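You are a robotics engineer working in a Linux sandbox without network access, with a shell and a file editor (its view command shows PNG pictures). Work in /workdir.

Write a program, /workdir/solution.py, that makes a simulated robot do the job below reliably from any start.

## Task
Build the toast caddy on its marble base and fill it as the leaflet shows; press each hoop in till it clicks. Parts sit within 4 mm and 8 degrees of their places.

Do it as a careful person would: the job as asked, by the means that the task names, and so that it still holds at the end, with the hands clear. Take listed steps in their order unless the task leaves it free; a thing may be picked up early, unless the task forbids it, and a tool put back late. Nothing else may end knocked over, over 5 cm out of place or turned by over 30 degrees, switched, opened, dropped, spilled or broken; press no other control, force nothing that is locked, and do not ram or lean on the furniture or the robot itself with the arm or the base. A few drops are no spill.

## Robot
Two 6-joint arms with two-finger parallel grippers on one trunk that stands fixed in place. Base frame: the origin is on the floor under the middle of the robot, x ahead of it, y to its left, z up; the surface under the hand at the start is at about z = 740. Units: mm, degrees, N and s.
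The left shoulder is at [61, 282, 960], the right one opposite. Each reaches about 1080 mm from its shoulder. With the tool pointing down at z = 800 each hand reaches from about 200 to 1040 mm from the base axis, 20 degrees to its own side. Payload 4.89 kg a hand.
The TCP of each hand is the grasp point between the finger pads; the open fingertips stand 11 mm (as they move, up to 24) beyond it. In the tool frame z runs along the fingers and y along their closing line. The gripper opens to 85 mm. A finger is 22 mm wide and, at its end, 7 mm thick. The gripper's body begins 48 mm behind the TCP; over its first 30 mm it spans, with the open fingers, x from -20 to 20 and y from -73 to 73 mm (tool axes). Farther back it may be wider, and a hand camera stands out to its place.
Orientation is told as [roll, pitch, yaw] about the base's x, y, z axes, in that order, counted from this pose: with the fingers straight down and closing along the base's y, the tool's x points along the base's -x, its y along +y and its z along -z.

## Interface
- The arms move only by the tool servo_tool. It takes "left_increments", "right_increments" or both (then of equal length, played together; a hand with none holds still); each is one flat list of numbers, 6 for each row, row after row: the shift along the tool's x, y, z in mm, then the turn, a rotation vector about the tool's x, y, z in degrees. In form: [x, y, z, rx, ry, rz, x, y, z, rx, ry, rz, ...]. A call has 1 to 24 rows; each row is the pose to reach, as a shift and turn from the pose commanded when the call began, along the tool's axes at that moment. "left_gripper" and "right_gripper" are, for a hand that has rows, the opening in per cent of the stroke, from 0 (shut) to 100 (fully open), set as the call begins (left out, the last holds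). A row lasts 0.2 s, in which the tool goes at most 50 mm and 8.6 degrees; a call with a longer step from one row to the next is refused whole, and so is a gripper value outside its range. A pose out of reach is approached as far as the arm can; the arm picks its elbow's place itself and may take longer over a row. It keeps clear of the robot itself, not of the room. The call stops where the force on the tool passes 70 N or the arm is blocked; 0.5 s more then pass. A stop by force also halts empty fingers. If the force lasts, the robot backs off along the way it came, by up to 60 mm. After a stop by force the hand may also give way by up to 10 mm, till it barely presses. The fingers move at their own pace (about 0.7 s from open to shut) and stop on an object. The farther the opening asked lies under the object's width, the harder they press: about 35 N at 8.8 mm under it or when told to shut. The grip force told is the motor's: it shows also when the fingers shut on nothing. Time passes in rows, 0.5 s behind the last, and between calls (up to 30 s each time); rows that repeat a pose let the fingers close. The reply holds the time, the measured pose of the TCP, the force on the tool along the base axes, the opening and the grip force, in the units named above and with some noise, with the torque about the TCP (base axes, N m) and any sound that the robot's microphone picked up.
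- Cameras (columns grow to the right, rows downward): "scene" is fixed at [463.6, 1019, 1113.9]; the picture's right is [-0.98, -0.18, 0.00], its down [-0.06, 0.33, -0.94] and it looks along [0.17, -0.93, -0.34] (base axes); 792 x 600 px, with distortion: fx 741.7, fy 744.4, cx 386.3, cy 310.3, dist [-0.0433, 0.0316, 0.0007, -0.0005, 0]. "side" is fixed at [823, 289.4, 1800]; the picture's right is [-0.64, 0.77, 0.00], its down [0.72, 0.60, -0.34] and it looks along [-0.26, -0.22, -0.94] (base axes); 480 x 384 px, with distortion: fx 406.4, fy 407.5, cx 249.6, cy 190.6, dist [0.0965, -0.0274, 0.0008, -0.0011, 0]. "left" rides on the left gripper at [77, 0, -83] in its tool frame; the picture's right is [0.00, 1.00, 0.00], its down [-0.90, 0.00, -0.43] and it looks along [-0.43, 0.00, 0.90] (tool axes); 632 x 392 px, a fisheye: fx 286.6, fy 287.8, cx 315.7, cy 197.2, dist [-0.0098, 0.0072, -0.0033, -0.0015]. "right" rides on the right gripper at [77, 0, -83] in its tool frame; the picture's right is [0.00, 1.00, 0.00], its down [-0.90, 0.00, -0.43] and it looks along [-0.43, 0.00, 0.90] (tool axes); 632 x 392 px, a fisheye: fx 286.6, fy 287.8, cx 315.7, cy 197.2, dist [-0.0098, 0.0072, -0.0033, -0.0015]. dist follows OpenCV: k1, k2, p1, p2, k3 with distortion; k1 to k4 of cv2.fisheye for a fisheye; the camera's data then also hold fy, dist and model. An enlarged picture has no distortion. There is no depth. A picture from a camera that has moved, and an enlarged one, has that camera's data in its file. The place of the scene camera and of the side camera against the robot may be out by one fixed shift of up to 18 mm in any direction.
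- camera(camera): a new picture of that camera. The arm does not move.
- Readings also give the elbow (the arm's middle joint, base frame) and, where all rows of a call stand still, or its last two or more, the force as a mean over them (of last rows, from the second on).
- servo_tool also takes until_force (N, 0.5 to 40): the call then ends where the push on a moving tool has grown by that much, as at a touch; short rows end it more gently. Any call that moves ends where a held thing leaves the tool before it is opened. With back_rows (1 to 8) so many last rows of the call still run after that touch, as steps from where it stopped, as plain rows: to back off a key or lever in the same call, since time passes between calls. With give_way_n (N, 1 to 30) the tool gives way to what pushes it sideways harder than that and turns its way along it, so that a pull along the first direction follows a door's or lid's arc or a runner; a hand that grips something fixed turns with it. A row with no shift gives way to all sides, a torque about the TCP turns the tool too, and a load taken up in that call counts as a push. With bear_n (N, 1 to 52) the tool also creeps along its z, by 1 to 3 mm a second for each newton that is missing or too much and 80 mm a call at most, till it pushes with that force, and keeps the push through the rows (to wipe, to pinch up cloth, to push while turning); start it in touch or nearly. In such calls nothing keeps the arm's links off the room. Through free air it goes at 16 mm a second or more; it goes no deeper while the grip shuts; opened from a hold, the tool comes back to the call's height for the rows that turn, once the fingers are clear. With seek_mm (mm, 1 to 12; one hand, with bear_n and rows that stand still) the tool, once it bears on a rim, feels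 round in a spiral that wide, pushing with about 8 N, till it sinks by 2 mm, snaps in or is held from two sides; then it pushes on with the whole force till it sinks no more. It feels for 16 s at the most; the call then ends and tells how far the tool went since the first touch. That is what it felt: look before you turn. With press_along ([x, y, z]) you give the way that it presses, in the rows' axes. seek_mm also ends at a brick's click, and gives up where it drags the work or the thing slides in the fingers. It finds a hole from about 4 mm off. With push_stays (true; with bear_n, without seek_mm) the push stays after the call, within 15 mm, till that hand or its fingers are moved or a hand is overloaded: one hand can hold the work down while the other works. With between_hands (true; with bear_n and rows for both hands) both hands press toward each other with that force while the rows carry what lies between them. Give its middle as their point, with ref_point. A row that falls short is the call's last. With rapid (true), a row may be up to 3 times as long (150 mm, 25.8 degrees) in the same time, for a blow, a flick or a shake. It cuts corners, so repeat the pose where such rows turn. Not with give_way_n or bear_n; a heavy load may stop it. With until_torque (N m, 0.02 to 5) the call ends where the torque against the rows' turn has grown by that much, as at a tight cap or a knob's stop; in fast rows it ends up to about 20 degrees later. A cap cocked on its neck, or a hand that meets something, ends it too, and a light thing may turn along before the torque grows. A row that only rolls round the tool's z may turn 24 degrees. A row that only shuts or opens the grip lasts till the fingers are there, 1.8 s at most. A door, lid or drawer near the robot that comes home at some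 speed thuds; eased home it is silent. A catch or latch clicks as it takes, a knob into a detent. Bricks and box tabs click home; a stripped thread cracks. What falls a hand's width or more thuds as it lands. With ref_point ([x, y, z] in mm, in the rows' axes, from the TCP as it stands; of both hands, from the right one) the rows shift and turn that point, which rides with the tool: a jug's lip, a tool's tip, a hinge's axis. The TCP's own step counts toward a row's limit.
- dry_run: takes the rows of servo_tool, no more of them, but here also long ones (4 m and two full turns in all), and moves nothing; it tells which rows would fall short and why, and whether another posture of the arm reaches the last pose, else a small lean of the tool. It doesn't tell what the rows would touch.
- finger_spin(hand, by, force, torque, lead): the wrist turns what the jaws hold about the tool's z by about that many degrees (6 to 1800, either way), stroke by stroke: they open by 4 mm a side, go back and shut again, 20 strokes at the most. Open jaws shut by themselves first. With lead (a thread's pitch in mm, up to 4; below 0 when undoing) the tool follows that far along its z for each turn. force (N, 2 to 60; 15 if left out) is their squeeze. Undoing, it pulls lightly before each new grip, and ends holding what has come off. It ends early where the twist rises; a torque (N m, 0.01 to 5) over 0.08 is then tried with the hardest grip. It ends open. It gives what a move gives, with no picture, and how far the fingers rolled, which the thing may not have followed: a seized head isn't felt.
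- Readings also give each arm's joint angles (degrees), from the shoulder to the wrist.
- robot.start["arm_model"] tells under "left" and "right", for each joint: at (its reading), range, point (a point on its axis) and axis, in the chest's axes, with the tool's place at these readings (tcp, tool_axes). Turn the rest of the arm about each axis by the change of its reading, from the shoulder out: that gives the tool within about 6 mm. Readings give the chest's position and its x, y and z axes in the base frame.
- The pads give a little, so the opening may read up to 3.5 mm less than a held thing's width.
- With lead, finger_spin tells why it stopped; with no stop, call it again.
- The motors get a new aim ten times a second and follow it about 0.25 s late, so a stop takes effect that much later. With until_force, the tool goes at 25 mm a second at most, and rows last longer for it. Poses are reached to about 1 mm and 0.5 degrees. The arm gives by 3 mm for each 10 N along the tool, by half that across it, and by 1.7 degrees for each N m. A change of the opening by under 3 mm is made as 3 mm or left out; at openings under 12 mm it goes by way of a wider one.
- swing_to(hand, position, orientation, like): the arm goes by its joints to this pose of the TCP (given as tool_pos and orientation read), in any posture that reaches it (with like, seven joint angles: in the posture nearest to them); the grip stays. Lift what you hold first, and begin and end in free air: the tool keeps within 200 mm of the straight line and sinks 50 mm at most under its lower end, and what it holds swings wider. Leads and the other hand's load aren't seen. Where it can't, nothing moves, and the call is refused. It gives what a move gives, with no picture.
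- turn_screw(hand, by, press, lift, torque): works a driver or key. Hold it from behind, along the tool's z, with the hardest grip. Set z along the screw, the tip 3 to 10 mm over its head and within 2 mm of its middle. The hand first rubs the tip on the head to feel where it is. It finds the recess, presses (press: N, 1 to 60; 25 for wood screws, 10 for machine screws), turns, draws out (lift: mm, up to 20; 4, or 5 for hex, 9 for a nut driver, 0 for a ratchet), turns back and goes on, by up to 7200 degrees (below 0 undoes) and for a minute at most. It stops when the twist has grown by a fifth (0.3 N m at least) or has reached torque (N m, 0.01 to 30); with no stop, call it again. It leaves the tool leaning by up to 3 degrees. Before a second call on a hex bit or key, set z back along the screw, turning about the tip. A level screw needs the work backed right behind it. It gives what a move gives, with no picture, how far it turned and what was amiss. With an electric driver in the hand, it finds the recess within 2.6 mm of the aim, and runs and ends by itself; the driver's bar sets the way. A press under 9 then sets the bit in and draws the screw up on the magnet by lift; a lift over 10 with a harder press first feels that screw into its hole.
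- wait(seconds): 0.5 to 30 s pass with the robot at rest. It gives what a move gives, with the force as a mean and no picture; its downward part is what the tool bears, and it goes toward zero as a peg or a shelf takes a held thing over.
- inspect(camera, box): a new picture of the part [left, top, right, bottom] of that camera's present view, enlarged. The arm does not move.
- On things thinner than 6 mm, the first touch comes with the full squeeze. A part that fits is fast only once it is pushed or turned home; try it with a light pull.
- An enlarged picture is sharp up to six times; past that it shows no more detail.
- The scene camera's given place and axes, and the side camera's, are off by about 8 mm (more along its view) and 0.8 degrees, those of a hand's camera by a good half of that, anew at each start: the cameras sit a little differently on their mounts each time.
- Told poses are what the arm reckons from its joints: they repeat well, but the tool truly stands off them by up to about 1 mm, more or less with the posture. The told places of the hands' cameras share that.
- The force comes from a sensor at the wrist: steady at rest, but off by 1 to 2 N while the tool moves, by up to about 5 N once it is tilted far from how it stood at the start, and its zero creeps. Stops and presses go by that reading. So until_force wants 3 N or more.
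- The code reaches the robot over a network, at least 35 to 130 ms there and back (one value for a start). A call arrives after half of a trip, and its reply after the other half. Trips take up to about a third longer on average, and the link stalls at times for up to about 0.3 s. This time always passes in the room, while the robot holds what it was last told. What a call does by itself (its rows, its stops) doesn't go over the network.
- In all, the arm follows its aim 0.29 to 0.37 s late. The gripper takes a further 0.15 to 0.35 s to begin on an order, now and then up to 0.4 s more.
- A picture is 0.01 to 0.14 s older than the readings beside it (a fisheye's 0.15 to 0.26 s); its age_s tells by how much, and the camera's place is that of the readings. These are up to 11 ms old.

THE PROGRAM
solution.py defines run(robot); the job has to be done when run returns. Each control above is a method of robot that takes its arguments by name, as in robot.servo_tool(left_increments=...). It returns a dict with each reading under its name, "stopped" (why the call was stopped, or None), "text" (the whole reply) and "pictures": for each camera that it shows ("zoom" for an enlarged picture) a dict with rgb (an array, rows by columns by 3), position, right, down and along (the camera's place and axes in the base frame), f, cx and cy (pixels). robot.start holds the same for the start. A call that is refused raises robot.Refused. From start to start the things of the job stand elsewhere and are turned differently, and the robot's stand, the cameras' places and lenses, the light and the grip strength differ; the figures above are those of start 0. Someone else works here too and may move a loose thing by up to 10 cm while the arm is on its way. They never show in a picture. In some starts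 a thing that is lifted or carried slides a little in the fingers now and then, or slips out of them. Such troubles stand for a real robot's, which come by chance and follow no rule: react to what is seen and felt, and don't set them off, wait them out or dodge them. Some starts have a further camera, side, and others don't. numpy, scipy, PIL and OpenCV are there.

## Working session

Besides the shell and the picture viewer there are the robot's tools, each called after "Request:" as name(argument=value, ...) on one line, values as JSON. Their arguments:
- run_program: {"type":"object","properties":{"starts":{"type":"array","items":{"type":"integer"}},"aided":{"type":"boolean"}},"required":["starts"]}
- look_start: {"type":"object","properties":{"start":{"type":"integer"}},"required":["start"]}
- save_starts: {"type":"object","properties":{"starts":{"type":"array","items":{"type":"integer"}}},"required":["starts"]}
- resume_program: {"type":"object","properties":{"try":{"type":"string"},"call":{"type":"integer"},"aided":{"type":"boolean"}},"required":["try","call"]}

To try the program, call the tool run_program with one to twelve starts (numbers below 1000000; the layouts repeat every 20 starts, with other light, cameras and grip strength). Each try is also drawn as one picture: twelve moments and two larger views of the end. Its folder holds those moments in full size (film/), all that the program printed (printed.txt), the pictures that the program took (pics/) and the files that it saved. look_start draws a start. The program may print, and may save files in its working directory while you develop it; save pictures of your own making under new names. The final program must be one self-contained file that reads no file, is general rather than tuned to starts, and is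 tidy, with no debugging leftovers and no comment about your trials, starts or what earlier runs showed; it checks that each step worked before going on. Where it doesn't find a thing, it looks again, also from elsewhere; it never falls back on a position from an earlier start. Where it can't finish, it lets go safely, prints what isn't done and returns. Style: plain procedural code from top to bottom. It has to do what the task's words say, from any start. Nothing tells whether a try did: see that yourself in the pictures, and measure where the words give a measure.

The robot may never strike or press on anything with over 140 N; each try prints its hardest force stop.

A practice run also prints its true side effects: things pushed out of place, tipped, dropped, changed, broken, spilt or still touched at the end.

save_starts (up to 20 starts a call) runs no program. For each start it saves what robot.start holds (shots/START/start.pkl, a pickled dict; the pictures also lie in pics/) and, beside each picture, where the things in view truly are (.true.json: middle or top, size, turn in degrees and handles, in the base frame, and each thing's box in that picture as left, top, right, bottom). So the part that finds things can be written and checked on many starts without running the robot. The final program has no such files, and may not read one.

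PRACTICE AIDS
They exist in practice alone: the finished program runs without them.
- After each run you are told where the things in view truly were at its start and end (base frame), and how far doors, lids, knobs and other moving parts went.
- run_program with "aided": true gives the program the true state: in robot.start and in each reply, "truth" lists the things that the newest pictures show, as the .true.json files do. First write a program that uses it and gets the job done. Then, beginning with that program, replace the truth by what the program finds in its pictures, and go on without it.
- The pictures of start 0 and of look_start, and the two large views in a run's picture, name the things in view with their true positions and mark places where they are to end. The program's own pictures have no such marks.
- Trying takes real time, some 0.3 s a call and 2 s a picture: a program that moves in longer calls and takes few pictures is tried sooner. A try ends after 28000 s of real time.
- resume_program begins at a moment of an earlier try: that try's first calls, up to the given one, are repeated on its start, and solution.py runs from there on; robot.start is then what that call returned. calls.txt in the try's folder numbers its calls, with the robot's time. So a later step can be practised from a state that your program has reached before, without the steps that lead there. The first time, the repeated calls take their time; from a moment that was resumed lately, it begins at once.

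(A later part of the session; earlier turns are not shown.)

```bash
cd /workdir && cat build.sh && wc -l src/*.py && cat src/a_head.py src/b_motion.py
```

```text
#!/bin/bash
# build.sh [final]
cd /workdir; if [ "$1" = final ]; then cat src/[a-w]*.py > solution.py; else cat src/[a-z]*.py > solution.py; fi; python3 -m py_compile solution.py && wc -l solution.py
  133 src/a_head.py
  168 src/b_motion.py
  624 src/c_vision.py
  222 src/d_find.py
  298 src/e_task.py
   61 src/x_debug.py
   60 src/y_tmp.py
 1566 total
"""Builds the toast caddy as the leaflet shows: five hoops, two pots, four slices of toast.

Parts are found with the hand cameras: roughly by matching their plan in a picture laid flat on
the table, then exactly by fitting their outline to the edges in enlarged pictures.
A pose is a pair (position, rotation matrix) in the base frame; units are mm, degrees and N.
"""
from functools import partial

import cv2
import numpy as np
from scipy.ndimage import gaussian_filter1d, map_coordinates, maximum_filter, maximum_filter1d
from scipy.spatial import cKDTree
from scipy.spatial.transform import Rotation

# ---------------------------------------------------------------- sizes of the parts

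TABLE_Z = 740.0
BOARD_HEIGHT = 10.0
BASE_SIZE = (95.0, 226.0, 22.0)
STAND_SIZE = (90.0, 260.0, 14.0)
STAND_PITCH = 50.0
HOOP_PITCH = 24.0
HOOP_SPAN = 60.0
HOOP_HEIGHT = 66.5
HOOP_BEND = 18.0
WIRE = 5.0
HOLE_RADIUS = 2.95
HOLE_DEPTH = 16.0
WELL_OFFSET = 83.0
WELL_DEPTH = 16.0
WELL_RADIUS = 22.7
POT_SIZE = 44.0
POT_CHAMFER = 2.0
MOUTH_RADIUS = 19.5
TOAST_THICKNESS = 11.5
TOAST_HEIGHT = 76.0
TOAST_PEAK_X = 7.0
TOAST_PITCH = 66.0
TOAST_PROFILE = np.array([
    (-69.5, 0), (68, 0), (66.6, 17.4), (63.7, 28.9), (55.7, 42.2), (45.3, 50.8), (33.7, 59.6), (21.4, 68),
    (13.7, 73), (6.9, 75.5), (-0.9, 74.6), (-8.4, 69.4), (-20.7, 56), (-32.3, 42.2), (-40.1, 34),
    (-46.9, 24.5), (-51.1, 16.7), (-60.1, 9.3), (-66.8, 5.4)])

MARBLE_TINT = np.array([1.04, 1.0, 0.96])

HANDS = ("left", "right")
STROKE = 85.0
UP = np.array([0.0, 0.0, 1.0])
DOWN = np.diag([-1.0, 1.0, -1.0])
# Balls (x, y, z, radius) in the tool's frame that cover the fingers, the camera, the gripper and the wrist.
HAND_BALLS = np.array([(0, 42, 0, 22), (0, -42, 0, 22), (0, 42, -45, 35), (0, -42, -45, 35), (77, 0, -83, 25),
                       (0, 0, -100, 48), (0, 0, -165, 55), (0, 0, -230, 60), (0, 0, -300, 95)], float)

state = {}


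class Setback(Exception):
    """A step did not go as planned; it is tried again after a fresh look."""


# ---------------------------------------------------------------- geometry

def unit(vectors):
    return vectors / (np.linalg.norm(vectors, axis=-1, keepdims=True) + 1e-12)


def turn(vector):
    """The rotation matrix of a rotation vector."""
    return Rotation.from_rotvec(np.array(vector, float), degrees=True).as_matrix()


def turn_vector(rotation):
    return Rotation.from_matrix(rotation).as_rotvec(degrees=True)


def yawed(angle):
    return turn([0, 0, angle])


def heading(direction):
    return np.degrees(np.arctan2(direction[1], direction[0]))


def wrapped(angle, period=360.0):
    return (angle + period / 2) % period - period / 2


def angle_between(first, second):
    return np.degrees(np.arccos(np.clip(unit(first) @ unit(second), -1, 1)))


def placed(pose, points):
    """Points given in the frame of the pose, in the outer frame."""
    return pose[0] + np.asarray(points, float) @ pose[1].T


def local(pose, points):
    return (np.asarray(points, float) - pose[0]) @ pose[1]


def compose(outer, inner):
    return placed(outer, inner[0]), outer[1] @ inner[1]


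def inverse(pose):
    return -pose[0] @ pose[1], pose[1].T


def shifted(pose, offset):
    return placed(pose, offset), pose[1]


def box_corners(low, high):
    return np.array([(x, y, z) for x in (low[0], high[0]) for y in (low[1], high[1])
                     for z in (low[2], high[2])], float)


def fingertip_reach(opening):
    """How far the fingertips stand beyond the TCP: they swing on an arc as they shut."""
    return 24.0 - 13.0 * (max(opening - 8.0, 0.0) / (STROKE - 8.0)) ** 2.3


def frame_along(axis):
    """The least turn that takes z to the axis."""
    pivot = np.cross(UP, axis) + [1e-9, 0, 0]
    return turn(unit(pivot) * angle_between(UP, axis))


def on_table(points):
    """Which points are on the open table, and not behind the foot of the leaflet that stands beyond the base."""
    x, y, _ = np.moveaxis(points, -1, 0)
    base_x, base_y, _ = state["base"][0]
    return (x > 250) & (x < 960) & (abs(y) < 720) & ((x < base_x + 235) | (abs(y - base_y) > 270))


# ---------------------------------------------------------------- moving the arms

def command(control, **arguments):
    try:
        reply = getattr(state["robot"], control)(**arguments)
    except state["robot"].Refused as refusal:
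        raise Setback(f"the robot refused a move ({refusal})")
    state["reply"].update(reply)
    return reply


def tool_pose(hand):
    angles = state["reply"][hand + "_orientation"]
    return (np.array(state["reply"][hand + "_tool_pos"], float),
            Rotation.from_euler("xyz", angles, degrees=True).as_matrix() @ DOWN)


def opening_of(hand):
    return state["reply"][hand + "_width"]


def grip_force(hand):
    return state["reply"][hand + "_gripper_force"]


def other(hand):
    return "right" if hand == "left" else "left"


def side_of(hand):
    return 1 if hand == "left" else -1


def nearer_hand(point):
    return "left" if point[1] > 0 else "right"


def servo(hand, rows, opening=None, **options):
    """Runs the rows. Returns whether they ended early at a touch."""
    options[hand + "_increments"] = [float(value) for value in np.ravel(rows)]
    if opening is not None:
        options[hand + "_gripper"] = float(np.clip(100 * opening / STROKE, 0, 100))
    reply = command("servo_tool", **options)
    stopped = reply["stopped"] or ""
    state["clicked"] |= any(word in str(reply.get("heard")) for word in ("snap", "click"))
    for holder, (part, _) in list(state["held"].items()):
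        if opening_of(holder) < part["width"] - 3.6 or (holder == hand and "left the tool" in stopped):
            state["last seen"] = held_pose(holder)[0]
            del state["held"][holder]
            raise Setback(f"the {part['kind']} slipped out of the fingers")
    if stopped and "until_force" not in options:
        raise Setback(stopped)
    return bool(stopped)


def held_pose(hand):
    return compose(tool_pose(hand), state["held"][hand][1])


def set_opening(hand, opening):
    servo(hand, [np.zeros(6)], opening)


def yaw_and_tilt(rotation):
    """A tool's orientation as a yaw, and the tilt away from pointing straight down that precedes it."""
    x, y, z, w = Rotation.from_matrix(rotation @ DOWN).as_quat()
    yaw = wrapped(np.degrees(2 * np.arctan2(z, w)))
    return yaw, turn_vector(yawed(-yaw) @ rotation @ DOWN)


def path_between(start, goal, step):
    """Poses on the straight way to the goal, easing in and out, without what is finer than the arm can do.
    The wrist never turns through the back, where its stop is."""
    shift = np.where(abs(goal[0] - start[0]) > 0.4, goal[0] - start[0], 0)
    rotation = goal[1] if np.linalg.norm(turn_vector(start[1].T @ goal[1])) > 0.45 else start[1]
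    (first_yaw, first_tilt), (last_yaw, last_tilt) = yaw_and_tilt(start[1]), yaw_and_tilt(rotation)
    angle = np.hypot(last_yaw - first_yaw, np.linalg.norm(last_tilt - first_tilt))
    count = int(np.ceil(max(np.linalg.norm(shift) / step, angle / 7.0, 1e-6)))
    shares = np.cumsum(np.convolve(np.ones(count) / count, [0.5, 0.5]))
    return [(start[0] + share * shift,
             yawed(first_yaw + share * (last_yaw - first_yaw))
             @ turn(first_tilt + share * (last_tilt - first_tilt)) @ DOWN) for share in [*shares, 1.0]]


def move(hand, goal, opening=None, step=40.0, **options):
    """Goes straight to the goal. Returns whether the move ended early at a touch."""
    path = path_between(tool_pose(hand), goal, step)
    for leg in np.array_split(np.arange(len(path)), int(np.ceil(len(path) / 22))):
        origin = inverse(tool_pose(hand))
        rows = [np.append(shift, turn_vector(rotation)) for shift, rotation in (compose(origin, path[i]) for i in leg)]
        if servo(hand, rows, opening, **options):
            return True
        if miss(hand, path[leg[-1]]) > 12:
            raise Setback("the arm does not get where it should")
        opening = None
    return False


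def miss(hand, goal):
    """How far the tool is from the goal, with a degree counted as a millimetre."""
    shift, rotation = compose(inverse(tool_pose(hand)), goal)
    return np.linalg.norm(np.append(shift, turn_vector(rotation)))


def settle(hand, goal, tolerance=1.3):
    for _ in range(2):
        if miss(hand, goal) > tolerance:
            move(hand, goal, step=15.0)
    if miss(hand, goal) > 3:
        raise Setback("the arm does not reach its goal")


def moved_by(hand, shift):
    position, rotation = tool_pose(hand)
    return position + shift, rotation


def feel(hand, goal, force=5.0):
    """Goes slowly to the goal. Returns whether it touched something on the way."""
    return move(hand, goal, step=5.0, until_force=force)


def back_off(hand, distance):
    move(hand, shifted(tool_pose(hand), (0, 0, -distance)), step=20.0)


def at_height(pose, z):
    return np.append(pose[0][:2], z), pose[1]


def clear_height(hand):
    """The TCP's height at which the hand and its load pass over all that stands on the table."""
    load = state["held"][hand][0]["height"] if hand in state["held"] else 0
    return state["table"] + 132 + load


def rise(hand, z=None):
    z = z or clear_height(hand)
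    if tool_pose(hand)[0][2] < z - 3:
        move(hand, at_height(tool_pose(hand), z), step=25.0)


def park(hand):
    goal = np.array([480.0, 500.0 * side_of(hand), state["table"] + 300]), DOWN
    if miss(hand, goal) > 10:
        rise(hand)
        move(hand, goal)


def hands_gap(first, second):
    """The room between two hands at these poses."""
    first, second = (placed(pose, HAND_BALLS[:, :3]) for pose in (first, second))
    radii = HAND_BALLS[:, 3]
    return np.min(np.linalg.norm(first[:, None] - second, axis=-1) - radii[:, None] - radii)


def travel(hand, goal, opening=None):
    """Goes to the goal, or over it where it lies low, without sweeping through things on the table.
    The other hand is parked first if it is in the way, or if the arms would cross."""
    rise(hand)
    over = at_height(goal, max(goal[0][2], clear_height(hand)))
    way = path_between(tool_pose(hand), over, 30.0) + path_between(over, goal, 30.0)
    neighbour = tool_pose(other(hand))
    if side_of(hand) * (goal[0][1] - neighbour[0][1]) < 30 or min(hands_gap(pose, neighbour) for pose in way) < 15:
        park(other(hand))
    move(hand, over, opening)
```

```bash
cd /workdir && cat src/c_vision.py
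```

```text
# ---------------------------------------------------------------- pictures

def camera_pose(picture):
    axes = np.column_stack([picture["right"], picture["down"], picture["along"]])
    return np.array(picture["position"], float), Rotation.from_matrix(axes).as_matrix()


def make_view(hand, picture):
    """A hand camera's picture with the pose and opening that its hand had."""
    image = cv2.GaussianBlur(picture["rgb"] * state["balance"][hand], (0, 0), 0.7)
    return dict(picture, image=image, hand=hand, tool=tool_pose(hand), opening=opening_of(hand))


def eye_pose(view):
    return compose(view["tool"], state["mount"][view["hand"]])


def project(view, points):
    x, y, z = np.moveaxis(local(eye_pose(view), points), -1, 0)
    if view.get("model") == "fisheye":
        radius = np.hypot(x, y) + 1e-9
        angle = np.minimum(np.arctan2(radius, z), 1.4)
        scale = angle * np.polyval([*view["dist"][::-1], 1], angle ** 2) / radius
    else:
        scale = 1 / np.maximum(z, 1.0)
    return np.stack([x * scale * view["f"] + view["cx"],
                     y * scale * view.get("fy", view["f"]) + view["cy"]], -1)


def behind_gripper(view, points):
    eye = state["mount"][view["hand"]][0]
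    rays = local(view["tool"], points) - eye
    tip, half = fingertip_reach(view["opening"]), view["opening"] / 2
    hidden = np.zeros(rays.shape[:-1], bool)
    for x in (19.0, 11.0, 0.0, -11.0):
        part = (x - eye[0]) / np.minimum(rays[..., 0], -1e-6)
        y, z = abs(eye[1] + part * rays[..., 1]), eye[2] + part * rays[..., 2]
        finger = (x < 19) & (z < tip + 2) & (y > half - 0.5) & (y < half + 16)
        links = (z < tip - 36) & (y < half + 36) & (y > half + (z - tip + 46) * half / 45)
        hidden |= (part < 1) & (finger | links | (z < -45) & (y < 60))
    if "load" in view:
        hidden |= np.linalg.norm(np.cross(unit(rays), view["load"] - eye), axis=-1) < 0.66 * POT_SIZE
    return hidden


def sample(view, points):
    """The colours at which a two-dimensional array of points is seen, and which of them are seen."""
    pixels = project(view, points).astype(np.float32)
    height, width = view["image"].shape[:2]
    u, v = pixels[..., 0], pixels[..., 1]
    seen = (u > 1) & (u < width - 2) & (v > 1) & (v < height - 2) & ~behind_gripper(view, points)
    if view.get("model") == "fisheye":
        seen &= np.hypot(u - view["cx"], v - view["cy"]) < 1.08 * view["f"]
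    return cv2.remap(view["image"], u, v, cv2.INTER_LINEAR, borderMode=cv2.BORDER_REPLICATE), seen


def flat_grid(low, high, z, cell):
    x, y = np.meshgrid(np.arange(low[0], high[0], cell), np.arange(low[1], high[1], cell), indexing="ij")
    return np.stack([x, y, np.full_like(x, z)], -1)


def lay_flat(views, grid):
    """The pictures laid on a level grid, each cell from the camera that is nearest above it."""
    image = np.zeros(grid.shape, np.float32)
    nearest = np.full(grid.shape[:2], np.inf)
    for view in views:
        colours, seen = sample(view, grid)
        distance = np.linalg.norm(grid - eye_pose(view)[0], axis=-1)
        better = seen & (distance < nearest)
        image[better], nearest[better] = colours[better], distance[better]
    return image, np.isfinite(nearest)


# ---------------------------------------------------------------- colours

def ratio(colours, first, second):
    return np.log((colours[..., first] + 8) / (colours[..., second] + 8))


def lightness(colours):
    return np.log(colours.mean(-1) + 8)


def warmth(colours):
    return ratio(colours, 0, 2)


def ramp(values, low, high, floor=0.0):
    return np.clip((values - low) / (high - low), floor, 1)


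def marble_likeness(colours):
    return 0.3 * lightness(colours) - abs(warmth(colours) - 0.05)


def hole_likeness(colours):
    return -colours.mean(-1) / 200


def copper_likeness(colours):
    return warmth(colours) + ratio(colours, 0, 1) - 0.5 * np.maximum(lightness(colours), 4.2)


def red_likeness(colours):
    return ramp(ratio(colours, 0, 1) + 0.6 * np.minimum(ratio(colours, 2, 1), 0), 0.15, 0.55, -0.3)


def butter_likeness(colours):
    return ramp(-ratio(colours, 2, 1) - 1.5 * abs(ratio(colours, 0, 1)), 0.08, 0.24, -0.6)


def blue_likeness(colours):
    return np.maximum(ramp(-warmth(colours), -0.1, 0.7, -0.6), butter_likeness(colours))


def butter_tone(colours):
    return ratio(colours, 1, 2) - 0.2


def jam_tone(colours):
    return ratio(colours, 0, 1) - 0.95


def toast_likeness(colours):
    return np.clip(-ratio(colours, 2, 1), -0.1, 0.7) * 1.5


# ---------------------------------------------------------------- outlines
# An outline function takes the eye's place in the part's frame. It returns groups of
# (points, outward normals across the line of sight, likeness function, kind of edge). The kind is 0 where
# the likeness falls outwards, None where it may also rise, and for a wire its half width.

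def rounded_rectangle(width, length, radius):
    corners = []
    for quarter, (x, y) in enumerate([(1, 1), (-1, 1), (-1, -1), (1, -1)]):
        angles = np.radians(90 * quarter + np.linspace(0, 90, 4))
        centre = np.array([x * (width / 2 - radius), y * (length / 2 - radius)])
        corners.append(centre + radius * np.column_stack([np.cos(angles), np.sin(angles)]))
    return np.vstack(corners)


def circle(radius, count):
    angles = np.linspace(0, 2 * np.pi, count, endpoint=False)
    return radius * np.column_stack([np.cos(angles), np.sin(angles)])


def along_polygon(corners, spacing):
    """Evenly spread points on a closed polygon, and its direction at each."""
    corners = np.pad(corners, ((0, 0), (0, 3 - corners.shape[1])))
    sides = np.roll(corners, -1, 0) - corners
    lengths = np.linalg.norm(sides, axis=1)
    ends = np.cumsum(lengths)
    stations = np.arange(spacing / 2, ends[-1], spacing)
    side = np.searchsorted(ends, stations)
    directions = unit(sides)[side]
    return corners[side] + directions * (stations - ends[side] + lengths[side])[:, None], directions


def across_sight(points, directions, outward, eye):
    normals = unit(np.cross(directions, points - eye))
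    return normals * np.sign(np.sum(normals * outward, axis=1))[:, None]


def prism_silhouette(corners, bottom, top, eye, spacing):
    """The silhouette of a counter-clockwise polygon drawn out along z."""
    rim, directions = along_polygon(corners, spacing)
    outward = np.cross(directions, UP)
    facing = np.sum(outward * (eye - rim), axis=1) > 0
    points, normals = [], []
    for z, side in ((top, 1), (bottom, -1)):
        edge = facing != ((eye[2] - z) * side > 0)
        points.append(rim[edge] + z * UP)
        normals.append(across_sight(points[-1], directions[edge], outward[edge] + side * UP, eye))
    sides = np.roll(corners, -1, 0) - corners
    side_normals = unit(np.column_stack([sides[:, 1], -sides[:, 0]]))
    side_facing = np.sum(side_normals * (eye[:2] - corners), axis=1) > 0
    heights = np.linspace(bottom, top, max(int((top - bottom) / spacing), 3) + 2)[1:-1]
    for i in np.flatnonzero(side_facing != np.roll(side_facing, 1)):
        points.append(np.column_stack([np.tile(corners[i], (len(heights), 1)), heights]))
        normals.append(across_sight(points[-1], UP, np.append(side_normals[i] + side_normals[i - 1], 0), eye))
    return np.vstack(points), np.vstack(normals)


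def hole_places(slot):
    y = (slot - 2) * HOOP_PITCH
    return np.array([(-HOOP_SPAN / 2, y, 0), (HOOP_SPAN / 2, y, 0)])


def rings(centres, radius, spacing, eye):
    """Points on level circles, and their normals."""
    ring, directions = along_polygon(circle(radius, 72), spacing)
    points = (np.asarray(centres, float)[:, None] + ring).reshape(-1, 3)
    repeats = (len(centres), 1)
    return points, across_sight(points, np.tile(directions, repeats), np.tile(ring, repeats), eye)


def above(outline, level):
    """The outline of a part that is hidden below this level."""
    return lambda eye: [(points[points[:, 2] > level], normals[points[:, 2] > level], *rest)
                        for points, normals, *rest in outline(eye)]


def base_outline(eye):
    """The frame is in the middle of the top face."""
    width, length, height = BASE_SIZE
    wells = [(0, -WELL_OFFSET, -1.5), (0, WELL_OFFSET, -1.5)]
    groups = [(*prism_silhouette(rounded_rectangle(width, length, 15), -height, 0, eye, 5), marble_likeness, 0),
              (*rings(wells, WELL_RADIUS, 4, eye), lightness, None)]
    free = [hole_places(slot) - 1.4 * UP for slot in range(5) if slot not in state["hoops"]]
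    if free:
        groups.append((*rings(np.vstack(free), HOLE_RADIUS, np.pi * HOLE_RADIUS / 6, eye), hole_likeness, 0))
    return groups


def stand_outline(eye):
    """The frame is in the middle of the top face."""
    width, length, height = STAND_SIZE
    return [(*prism_silhouette(rounded_rectangle(width, length, 5), -height, 0, eye, 5), warmth, 0)]


def hoop_line():
    """Points along the middle of the wire. The frame is between the feet, x along the bar, z up."""
    bar = HOOP_HEIGHT - WIRE / 2
    angles = np.radians(np.arange(0, 90, 9))
    half = [(HOOP_SPAN / 2, z) for z in np.arange(2, bar - HOOP_BEND - 1, 2.5)]
    half += list(np.array([HOOP_SPAN / 2, bar]) + HOOP_BEND * (np.column_stack([np.cos(angles), np.sin(angles)]) - 1))
    half += [(x, bar) for x in np.arange(HOOP_SPAN / 2 - HOOP_BEND, 1, -2.5)]
    return np.array([(x, 0, z) for x, z in half] + [(-x, 0, z) for x, z in half[::-1]])


def wire_points(hoops):
    return np.reshape([placed(pose, hoop_line()) for pose in hoops], (-1, 3))


def hoop_outline(eye):
    line = hoop_line()
    groups = [(line, unit(np.cross(np.gradient(line, axis=0), line - eye)), copper_likeness, WIRE / 2)]
    for x in (-HOOP_SPAN / 2, HOOP_SPAN / 2):
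        foot = np.array([x, 0, 0.5])
        away = unit((foot - eye) * [1, 1, 0]) * (1 if eye[2] < 0 else -1)
        outward = np.array([yawed(angle) @ away for angle in np.linspace(-30, 30, 7)])
        points = foot + outward * WIRE / 2
        groups.append((points, across_sight(points, np.cross(UP, outward), outward - UP, eye), copper_likeness, 0))
    return groups


def toast_outline(eye):
    """The frame is in the middle of the cut edge, x away from the tail, z up."""
    axes = np.array([[1, 0, 0], [0, 0, 1], [0, -1, 0]], float)
    half = TOAST_THICKNESS / 2
    points, normals = prism_silhouette(TOAST_PROFILE, -half, half, axes @ eye, 2.5)
    return [(points @ axes, normals @ axes, toast_likeness, 0)]


def pot_outline(eye, likeness, filling):
    """The frame is in the pot's middle, z towards its mouth; the bottom is chamfered.
    `filling` is the likeness that tells the inside from the rim."""
    half = POT_SIZE / 2
    rims = np.vstack([np.column_stack([circle(radius, 60), np.full(60, z)])
                      for radius, z in ((half, half), (half, POT_CHAMFER - half), (half - POT_CHAMFER, -half))])
    rays = (rims - eye) @ frame_along(unit(-eye))
    hull = cv2.convexHull((1000 * rays[:, :2] / rays[:, 2:]).astype(np.float32), returnPoints=False)[:, 0]
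    points, directions = along_polygon(rims[hull], 2.5)
    groups = [(points, across_sight(points, directions, points, eye), likeness, 0)]
    if eye[2] > half + 0.2 * np.linalg.norm(eye):
        groups.append((*rings([half * UP], MOUTH_RADIUS, 2, eye), filling, 0))
    return groups


# ---------------------------------------------------------------- fitting outlines to edges

EDGE_STEP = 0.15


def edge_table(outline, pose, view, reach):
    """For each visible point of the outline, how strong an edge lies at each offset along its normal."""
    eye = eye_pose(view)[0]
    count = int(reach / EDGE_STEP)
    all_points, all_normals, tables = [], [], []
    for points, normals, likeness, half_width in outline(local(pose, eye)):
        if not len(points):
            continue
        points, normals = placed(pose, points), normals @ pose[1].T
        margin = int(round((half_width or 0) / EDGE_STEP))
        offsets = np.arange(-count - margin - 8, count + margin + 9) * EDGE_STEP
        colours, seen = sample(view, points[:, None] + offsets[:, None] * normals[:, None])
        pixel = np.linalg.norm(pose[0] - eye) / view["f"]
        blur = max(pixel, 0.25) / EDGE_STEP
        fall = -gaussian_filter1d(likeness(colours), blur, axis=1, order=1) * 3.2 * blur
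        fall = np.where(seen, fall, 0)[:, 8:-8]
        if half_width is None:
            fall = abs(fall)
        elif half_width:
            outer, inner = np.maximum(fall[:, 2 * margin:], 0), np.maximum(-fall[:, :-2 * margin], 0)
            fall = np.sqrt(outer * inner)
        visible = seen[:, len(offsets) // 2]
        all_points.append(points[visible])
        all_normals.append(normals[visible])
        tables.append(np.maximum(fall[visible], 0))
    return np.vstack(all_points), np.vstack(all_normals), np.vstack(tables)


def motion_rows(points, normals, frame):
    """How far each point goes along its normal for a shift (mm) and turn (degrees) of the frame."""
    return np.hstack([normals @ frame[1], np.radians(np.cross(points - frame[0], normals) @ frame[1])])


def nudged(pose, change):
    return compose(pose, (change[:3], turn(change[3:])))


def strongest_edges(table):
    middle = table.shape[1] // 2
    offsets = np.arange(table.shape[1]) - middle
    best = np.argmax(np.sqrt(table) * (1 - 0.4 * (offsets / middle) ** 2), axis=1)
    strength = table[np.arange(len(table)), best]
    return offsets[best] * EDGE_STEP, ramp(strength, 0.03, 0.15) * (abs(offsets[best]) < middle)


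def robust_solve(rows, offsets, weights, spread, drift, scale):
    """Least squares that ignores stray edges and keeps drift + result within about the spread of zero."""
    stiffness = (scale / np.maximum(spread, 1e-3)) ** 2
    change = np.zeros(rows.shape[1])
    for _ in range(6):
        trust = weights / (1 + ((offsets - rows @ change) / scale) ** 2) ** 2
        change = np.linalg.solve(rows.T @ (rows * trust[:, None]) + np.diag(stiffness),
                                 rows.T @ (trust * offsets) - stiffness * drift)
    return change


def search_edges(rows, table, spread):
    """The change of pose, within about the spread, that puts the most points on edges."""
    random = np.random.default_rng(0)
    middle = table.shape[1] // 2
    kept = np.zeros((1, 6))
    for shrink, slack in ((1.0, 1.2), (0.4, 0.7), (0.15, 0.4)):
        merit = maximum_filter1d(np.sqrt(np.minimum(table, 0.5)), 2 * int(slack / EDGE_STEP) + 1, axis=1)
        merit[:, [0, -1]] = 0
        changes = np.vstack([kept, kept[random.integers(len(kept), size=1500)]
                             + random.normal(size=(1500, 6)) * spread * shrink])
        columns = np.clip(np.rint(changes @ rows.T / EDGE_STEP).astype(int) + middle, 0, 2 * middle)
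        score = merit[np.arange(len(table)), columns].mean(1)
        score *= 1 - 0.004 * np.sum((changes / np.maximum(spread, 1e-3)) ** 2, axis=1)
        kept = changes[np.argsort(-score)[:15]]
    return kept[0]


def fit(outline, pose, views, spread, pivot=(0, 0, 0)):
    """Fits an outline to the views, starting from a pose that is off by about the spread
    (mm along and degrees about the part's axes, through the pivot).
    Returns the pose and the share of the outline that lies on edges."""
    spread, pivot = np.array(spread, float), np.array(pivot, float)
    frame, drift, support = shifted(pose, pivot), np.zeros(6), 0.0
    for reach in (2.5 * max(spread[:3].max(), 0.7 * spread[3:].max()) + 2, 2.0, 1.2, 1.0):
        parts = [edge_table(outline, shifted(frame, -pivot), view, reach) for view in views]
        points, normals, table = (np.vstack(column) for column in zip(*parts))
        if len(points) < 12:
            return pose, 0.0
        rows = motion_rows(points, normals, frame)
        if reach > 2.0:
            change = search_edges(rows, table, spread)
        else:
            offsets, weights = strongest_edges(table)
            change = robust_solve(rows, offsets, weights, spread, drift, reach / 2.5)
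            support = np.mean(weights * (abs(offsets - rows @ change) < 0.7))
        frame, drift = nudged(frame, change), drift + change
    return shifted(frame, -pivot), support


def calibrate(hand, base, views, base_spread):
    """Finds the camera's true place on its hand together with the base's pose, from views of the base."""
    spread = np.array([*base_spread, 4, 4, 4, 0.6, 0.6, 0.6])
    poses = [fit(base_outline, base, [view], (5, 5, 4, 0.7, 0.7, 1.5)) for view in views]
    marks = box_corners((-40, -90, 0), (40, 90, 0))[::2]
    sightings = [(view, local(eye_pose(view), placed(pose, marks))) for view, (pose, support) in zip(views, poses)
                 if support > 0.45]
    if len(sightings) < 3:
        return base, 0.0
    drift, support = np.zeros(12), 0.0
    for reach in (None, None, None, 1.5, 1.0, 1.0):
        rows, offsets, weights = [], [], []
        for view, seen_marks in sightings:
            eye = eye_pose(view)
            if reach is None:
                points = np.repeat(placed(base, marks), 2, axis=0)
                sight = np.repeat(unit(seen_marks @ eye[1].T), 2, axis=0)
                normals = unit(np.cross(sight, np.tile(eye[1].T[:2], (len(marks), 1))))
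                found, weight = np.sum((eye[0] - points) * normals, axis=1), np.full(len(points), 30.0)
            else:
                points, normals, table = edge_table(base_outline, base, view, reach)
                found, weight = strongest_edges(table)
            rows.append(np.hstack([motion_rows(points, normals, base), -motion_rows(points, normals, eye)]))
            offsets.append(found)
            weights.append(weight)
        rows, offsets, weights = np.vstack(rows), np.concatenate(offsets), np.concatenate(weights)
        scale = 0.6 if reach else 20.0
        change = robust_solve(rows, offsets, weights * (0.04 if reach else scale ** 2 / 60), spread, drift, scale)
        base, state["mount"][hand] = nudged(base, change[:6]), nudged(state["mount"][hand], change[6:])
        drift += change
        support = np.mean(weights * (abs(offsets - rows @ change) < 0.7))
    return base, support


# ---------------------------------------------------------------- finding parts roughly

def patch(low, high, spacing=2.0):
    return flat_grid(low, high, 0, spacing)[..., :2].reshape(-1, 2) + spacing / 2


def border(width, length, inner, outer):
    points = patch((-width / 2 - outer, -length / 2 - outer), (width / 2 + outer, length / 2 + outer))
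    return points[(abs(points[:, 0]) > width / 2 + inner) | (abs(points[:, 1]) > length / 2 + inner)]


def peaks(scores, grid, count, apart):
    """The highest scores that lie apart from each other, with their cells."""
    for _ in range(count):
        at = np.unravel_index(np.argmax(scores), scores.shape)
        yield scores[at], at
        scores = np.where(np.linalg.norm(grid - grid[at], axis=-1) < apart, -np.inf, scores)


def match_plan(grid, layers, yaws, count=1):
    """Where on the grid a plan fits best. A layer is (feature image, points of the plan, weight);
    the score is the weighted sum of each feature's mean at its points. Returns [(score, pose)]."""
    cell = grid[1, 0, 0] - grid[0, 0, 0]
    best, best_yaw = np.full(grid.shape[:2], -np.inf), np.zeros(grid.shape[:2])
    for yaw in yaws:
        score = 0
        for feature, points, weight in layers:
            cells = np.rint(points @ yawed(yaw)[:2, :2].T / cell).astype(int)
            half = abs(cells).max(0)
            kernel = np.zeros(2 * half + 1, np.float32)
            np.add.at(kernel, tuple((cells + half).T), weight / len(points))
            score = score + cv2.filter2D(feature.astype(np.float32), -1, kernel, borderType=cv2.BORDER_CONSTANT)
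        best_yaw[score > best] = yaw
        best = np.maximum(best, score)
    return [(score, (grid[at].copy(), yawed(best_yaw[at]))) for score, at in peaks(best, grid, count, 15)]


def table_grid(z, cell):
    return flat_grid((250, -700), (980, 720), z, cell)


def spot_base(views):
    """Likely poses of the marble base: a pale, colourless slab with ten dark holes."""
    width, length, height = BASE_SIZE
    grid = table_grid(state["table"] + height, 2.0)
    image, seen = lay_flat(views, grid)
    light = lightness(image)
    pale = seen * ramp(abs(warmth(image) - 0.05), 0.35, 0.1) * ramp(light - np.median(light[seen]), -0.6, -0.1)
    dots = cv2.morphologyEx(light, cv2.MORPH_BLACKHAT, np.ones((7, 7), np.uint8))
    dots = cv2.dilate(seen * ramp(dots, 0.1, 0.5).astype(np.float32), np.ones((3, 3), np.uint8))
    holes = np.vstack([hole_places(slot) for slot in range(5)])[:, :2]
    layers = [(pale, patch((-width / 2, -length / 2), (width / 2, length / 2)), 1.0),
              (pale, border(width, length, 6, 22), -1.0),
              (dots, holes, 0.6), (dots, holes[:-2] + [0, HOOP_PITCH / 2], -0.4)]
    return [pose for _, pose in match_plan(grid, layers, np.arange(-88, 92, 4), 3)]


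def spot_stand(views):
    """The likely pose of the hoops' wooden stand on its black board."""
    width, length, height = STAND_SIZE
    grid = table_grid(state["table"] + BOARD_HEIGHT + height, 3.0)
    image, seen = lay_flat(views, grid)
    light = lightness(image)
    wood = seen * ramp(warmth(image), 0.15, 0.45)
    black = seen * (1 - wood) * ramp(light - np.median(light[seen]), -0.2, -0.6)
    layers = [(wood, patch((-width / 2, -length / 2), (width / 2, length / 2)), 1.0),
              (black, border(width, length, 4, 22), 1.0)]
    return match_plan(grid, layers, np.arange(-88, 92, 4))[0]


def spot_rack(views):
    """The likely pose of the blue cooling board, at the middle of its top."""
    grid = table_grid(state["table"] + BOARD_HEIGHT, 3.0)
    image, seen = lay_flat(views, grid)
    light = lightness(image)
    blue = seen * ramp(-warmth(image), 0.0, 0.2) * ramp(light - np.median(light[seen]), -0.9, -0.6)
    layers = [(blue, border(240, 240, 0, 28), 1.0), (blue, border(300, 300, 2, 24), -1.0)]
    return match_plan(grid, layers, np.arange(-44, 46, 2))[0]



def sight_lines(view, pixels):
    """The directions in which the pixels look."""
    flat = (np.asarray(pixels, float) - [view["cx"], view["cy"]]) / [view["f"], view.get("fy", view["f"])]
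    if view.get("model") == "fisheye":
        radius = np.linalg.norm(flat, axis=-1, keepdims=True) + 1e-9
        angle = radius / np.polyval([*view["dist"][::-1], 1], radius ** 2)
        flat = flat * np.tan(np.minimum(angle, 1.4)) / radius
    return unit(np.column_stack([flat, np.ones(len(flat))])) @ eye_pose(view)[1].T


def pot_blobs(view, likeness):
    """Patches of the pot's colour as (merit, place on the table, convex outline in pixels), the best first."""
    strength = likeness(view["image"])
    eye = eye_pose(view)[0]
    blobs = []
    gap = np.ones((int(view["f"] / 120) * 2 + 1,) * 2, np.uint8)
    for level in (0.3, 0.55, 0.8):
        mask = cv2.morphologyEx((strength > level).astype(np.uint8), cv2.MORPH_CLOSE, gap)
        for contour in cv2.findContours(mask, cv2.RETR_EXTERNAL, cv2.CHAIN_APPROX_SIMPLE)[0]:
            hull = cv2.convexHull(contour)[:, 0].astype(np.float32)
            if cv2.contourArea(hull) < 60:
                continue
            lines = sight_lines(view, hull)
            middle = unit(lines.max(0) + lines.min(0))
            distance = (state["table"] + 27 - eye[2]) / min(middle[2], -0.05)
            place = eye + distance * middle
            across = distance * (lines / (lines @ middle)[:, None]) @ frame_along(middle)[:, :2]
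            short, long = sorted(cv2.minAreaRect(across.astype(np.float32))[1])
            inside = cv2.fillConvexPoly(np.zeros_like(mask), hull.astype(np.int32), 1) > 0
            shape = np.exp(-4 * (np.log(short / 46 + 1e-6) ** 2 + np.log(long / 58 + 1e-6) ** 2))
            if shape > 0.1 and on_table(place):
                blobs.append((shape * strength[inside].mean(), place, hull))
    return sorted(blobs, key=lambda blob: -blob[0])


def solve_pot(views, likeness, near):
    """The poses of a pot-sized cylinder whose silhouettes best match the coloured patches in the views.
    Each side of a silhouette gives a plane that touches the cylinder; for a given axis they fix its middle."""
    normals, levels = [], []
    for view in views:
        blobs = [blob for blob in pot_blobs(view, likeness) if np.linalg.norm(blob[1] - near) < 45]
        if not blobs:
            return []
        lines = sight_lines(view, blobs[0][2])
        frame = frame_along(unit(lines.mean(0)))
        flat = lines @ frame
        directions = circle(1, 48)
        extents = (flat[:, :2] / flat[:, 2:] @ directions.T).max(0)
        normals.append(unit(np.column_stack([directions, -extents])) @ frame.T)
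        levels.append(normals[-1] @ eye_pose(view)[0])
    normals, levels = np.vstack(normals), np.concatenate(levels)
    axes = unit(np.random.default_rng(0).normal(size=(4000, 3)))
    cosines = abs(axes @ normals.T)
    targets = levels - POT_SIZE / 2 * (cosines + np.sqrt(1 - cosines ** 2))
    weights = np.ones_like(targets)
    for _ in range(4):
        matrices = np.einsum("kn,ni,nj->kij", weights, normals, normals)
        middles = np.linalg.solve(matrices, ((weights * targets) @ normals)[..., None])[..., 0]
        weights = 1 / (1 + (middles @ normals.T - targets) ** 2)
    merits, poses = weights.mean(1), []
    while len(poses) < 4 and merits.max() > 0.75 * weights.mean(1).max():
        best = np.argmax(merits)
        poses.append((middles[best], frame_along(axes[best])))
        merits[abs(axes @ axes[best]) > 0.88] = 0
    return poses


def wire_strength(image, width):
    """For eight directions, how much each pixel looks like the middle of a copper wire so many pixels wide."""
    feature = copper_likeness(cv2.GaussianBlur(image, (0, 0), width / 6))
    reach = int(2 * width)
    u, v = np.mgrid[-reach:reach + 1, -reach:reach + 1] / width
    strengths = []
    for cosine, sine in circle(1, 16)[:8]:
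        bands = [np.exp(-((v * cosine - u * sine - side) / 0.35) ** 2 - (u * cosine + v * sine) ** 2)
                 for side in (-0.95, 0, 0.95)]
        left, middle, right = (cv2.filter2D(feature, -1, band / band.sum()) for band in bands)
        strengths.append(middle - np.maximum(left, right))
    return np.sqrt(ramp(np.array(strengths), 0.01, 0.25))


def spot_hoops(view, known):
    """Places, with their merits, where a hoop may lie that is not among the known ones."""
    cell, margin = 1.5, 32
    grid = table_grid(state["table"] + 12, cell)
    image, seen = lay_flat([view], grid)
    free = (seen & on_table(grid)).astype(np.uint8)
    eye = eye_pose(view)[0]
    for point in wire_points(known):
        shadow = eye + (point - eye) * (grid[0, 0, 2] - eye[2]) / (point[2] - eye[2])
        cv2.circle(free, np.rint((shadow - grid[0, 0])[1::-1] / cell).astype(int).tolist(), 3, 0, -1)
    wire = free * wire_strength(image, WIRE / cell)
    wire = maximum_filter(wire, (1, 3, 3)) - 2 * np.array([cv2.blur(layer, (25, 25)) for layer in wire])
    wire = np.pad(wire, ((0, 0), (margin, margin), (margin, margin)))
    best = np.zeros(free.shape)
    for yaw in range(0, 360, 8):
        plan = (hoop_line()[::2, [0, 2, 1]] - [0, HOOP_HEIGHT / 2, 0]) @ yawed(yaw).T
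        directions = np.rint(heading(np.gradient(plan, axis=0).T) / 22.5).astype(int) % 8
        cells = np.rint(plan / cell).astype(int) + margin
        best = np.maximum(best, sum(wire[direction, i:i + len(best), j:j + best.shape[1]]
                                    for direction, (i, j, _) in zip(directions, cells)) / len(plan))
    return [(merit, grid[at]) for merit, at in peaks(best, grid, 2, 60)]


def triangle_frames(corners):
    x = unit(corners[:, 1] - corners[:, 0])
    z = unit(np.cross(x, corners[:, 2] - corners[:, 0]))
    return np.stack([x, np.cross(z, x), z], -1)


def triangle_sides(corners):
    return np.linalg.norm(corners - np.roll(corners, 1, axis=1), axis=-1)


def solve_hoop(views, near, known):
    """Poses of a hoop that run through places where all views show wire, the best first.
    Each guess lays three points of the hoop on three such places that are as far apart."""
    cell = 2.0
    grids = np.stack([flat_grid(near - 70, near + 70, state["table"] + z, cell) for z in np.arange(-2, 110, cell)], 2)
    places = grids.reshape(len(grids), -1, 3)
    strengths = []
    for view in views:
        width = WIRE * view["f"] / np.linalg.norm(near - eye_pose(view)[0])
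        strength, seen = sample(dict(view, image=wire_strength(view["image"], width).max(0)), places)
        strengths.append((strength * seen).reshape(grids.shape[:3]))
    volume = np.sort(strengths, axis=0)[:2].mean(0)
    if known:
        volume[cKDTree(wire_points(known)).query(grids, distance_upper_bound=5.0)[0] < 5.0] = 0
    cloud = grids.reshape(-1, 3)[np.argsort(-volume.ravel())[:700]]
    random, line = np.random.default_rng(0), hoop_line()
    models = line[random.integers(len(line), size=(60000, 3))]
    triangles = cloud[random.integers(len(cloud), size=(60000, 3))]
    triangles = triangles[triangle_sides(triangles).min(1) > 25]
    models = models[cKDTree(triangle_sides(models)).query(triangle_sides(triangles))[1]]
    rotations = triangle_frames(triangles) @ triangle_frames(models).transpose(0, 2, 1)
    positions = triangles.mean(1) - np.einsum("nij,nj->ni", rotations, models.mean(1))
    points = positions[:, None] + line[::2] @ rotations.transpose(0, 2, 1)
    merits = map_coordinates(volume, np.moveaxis(points - grids[0, 0, 0], -1, 0) / cell, order=1).mean(1)
    return [(positions[i], rotations[i]) for i in np.argsort(-merits)[:4]]
```

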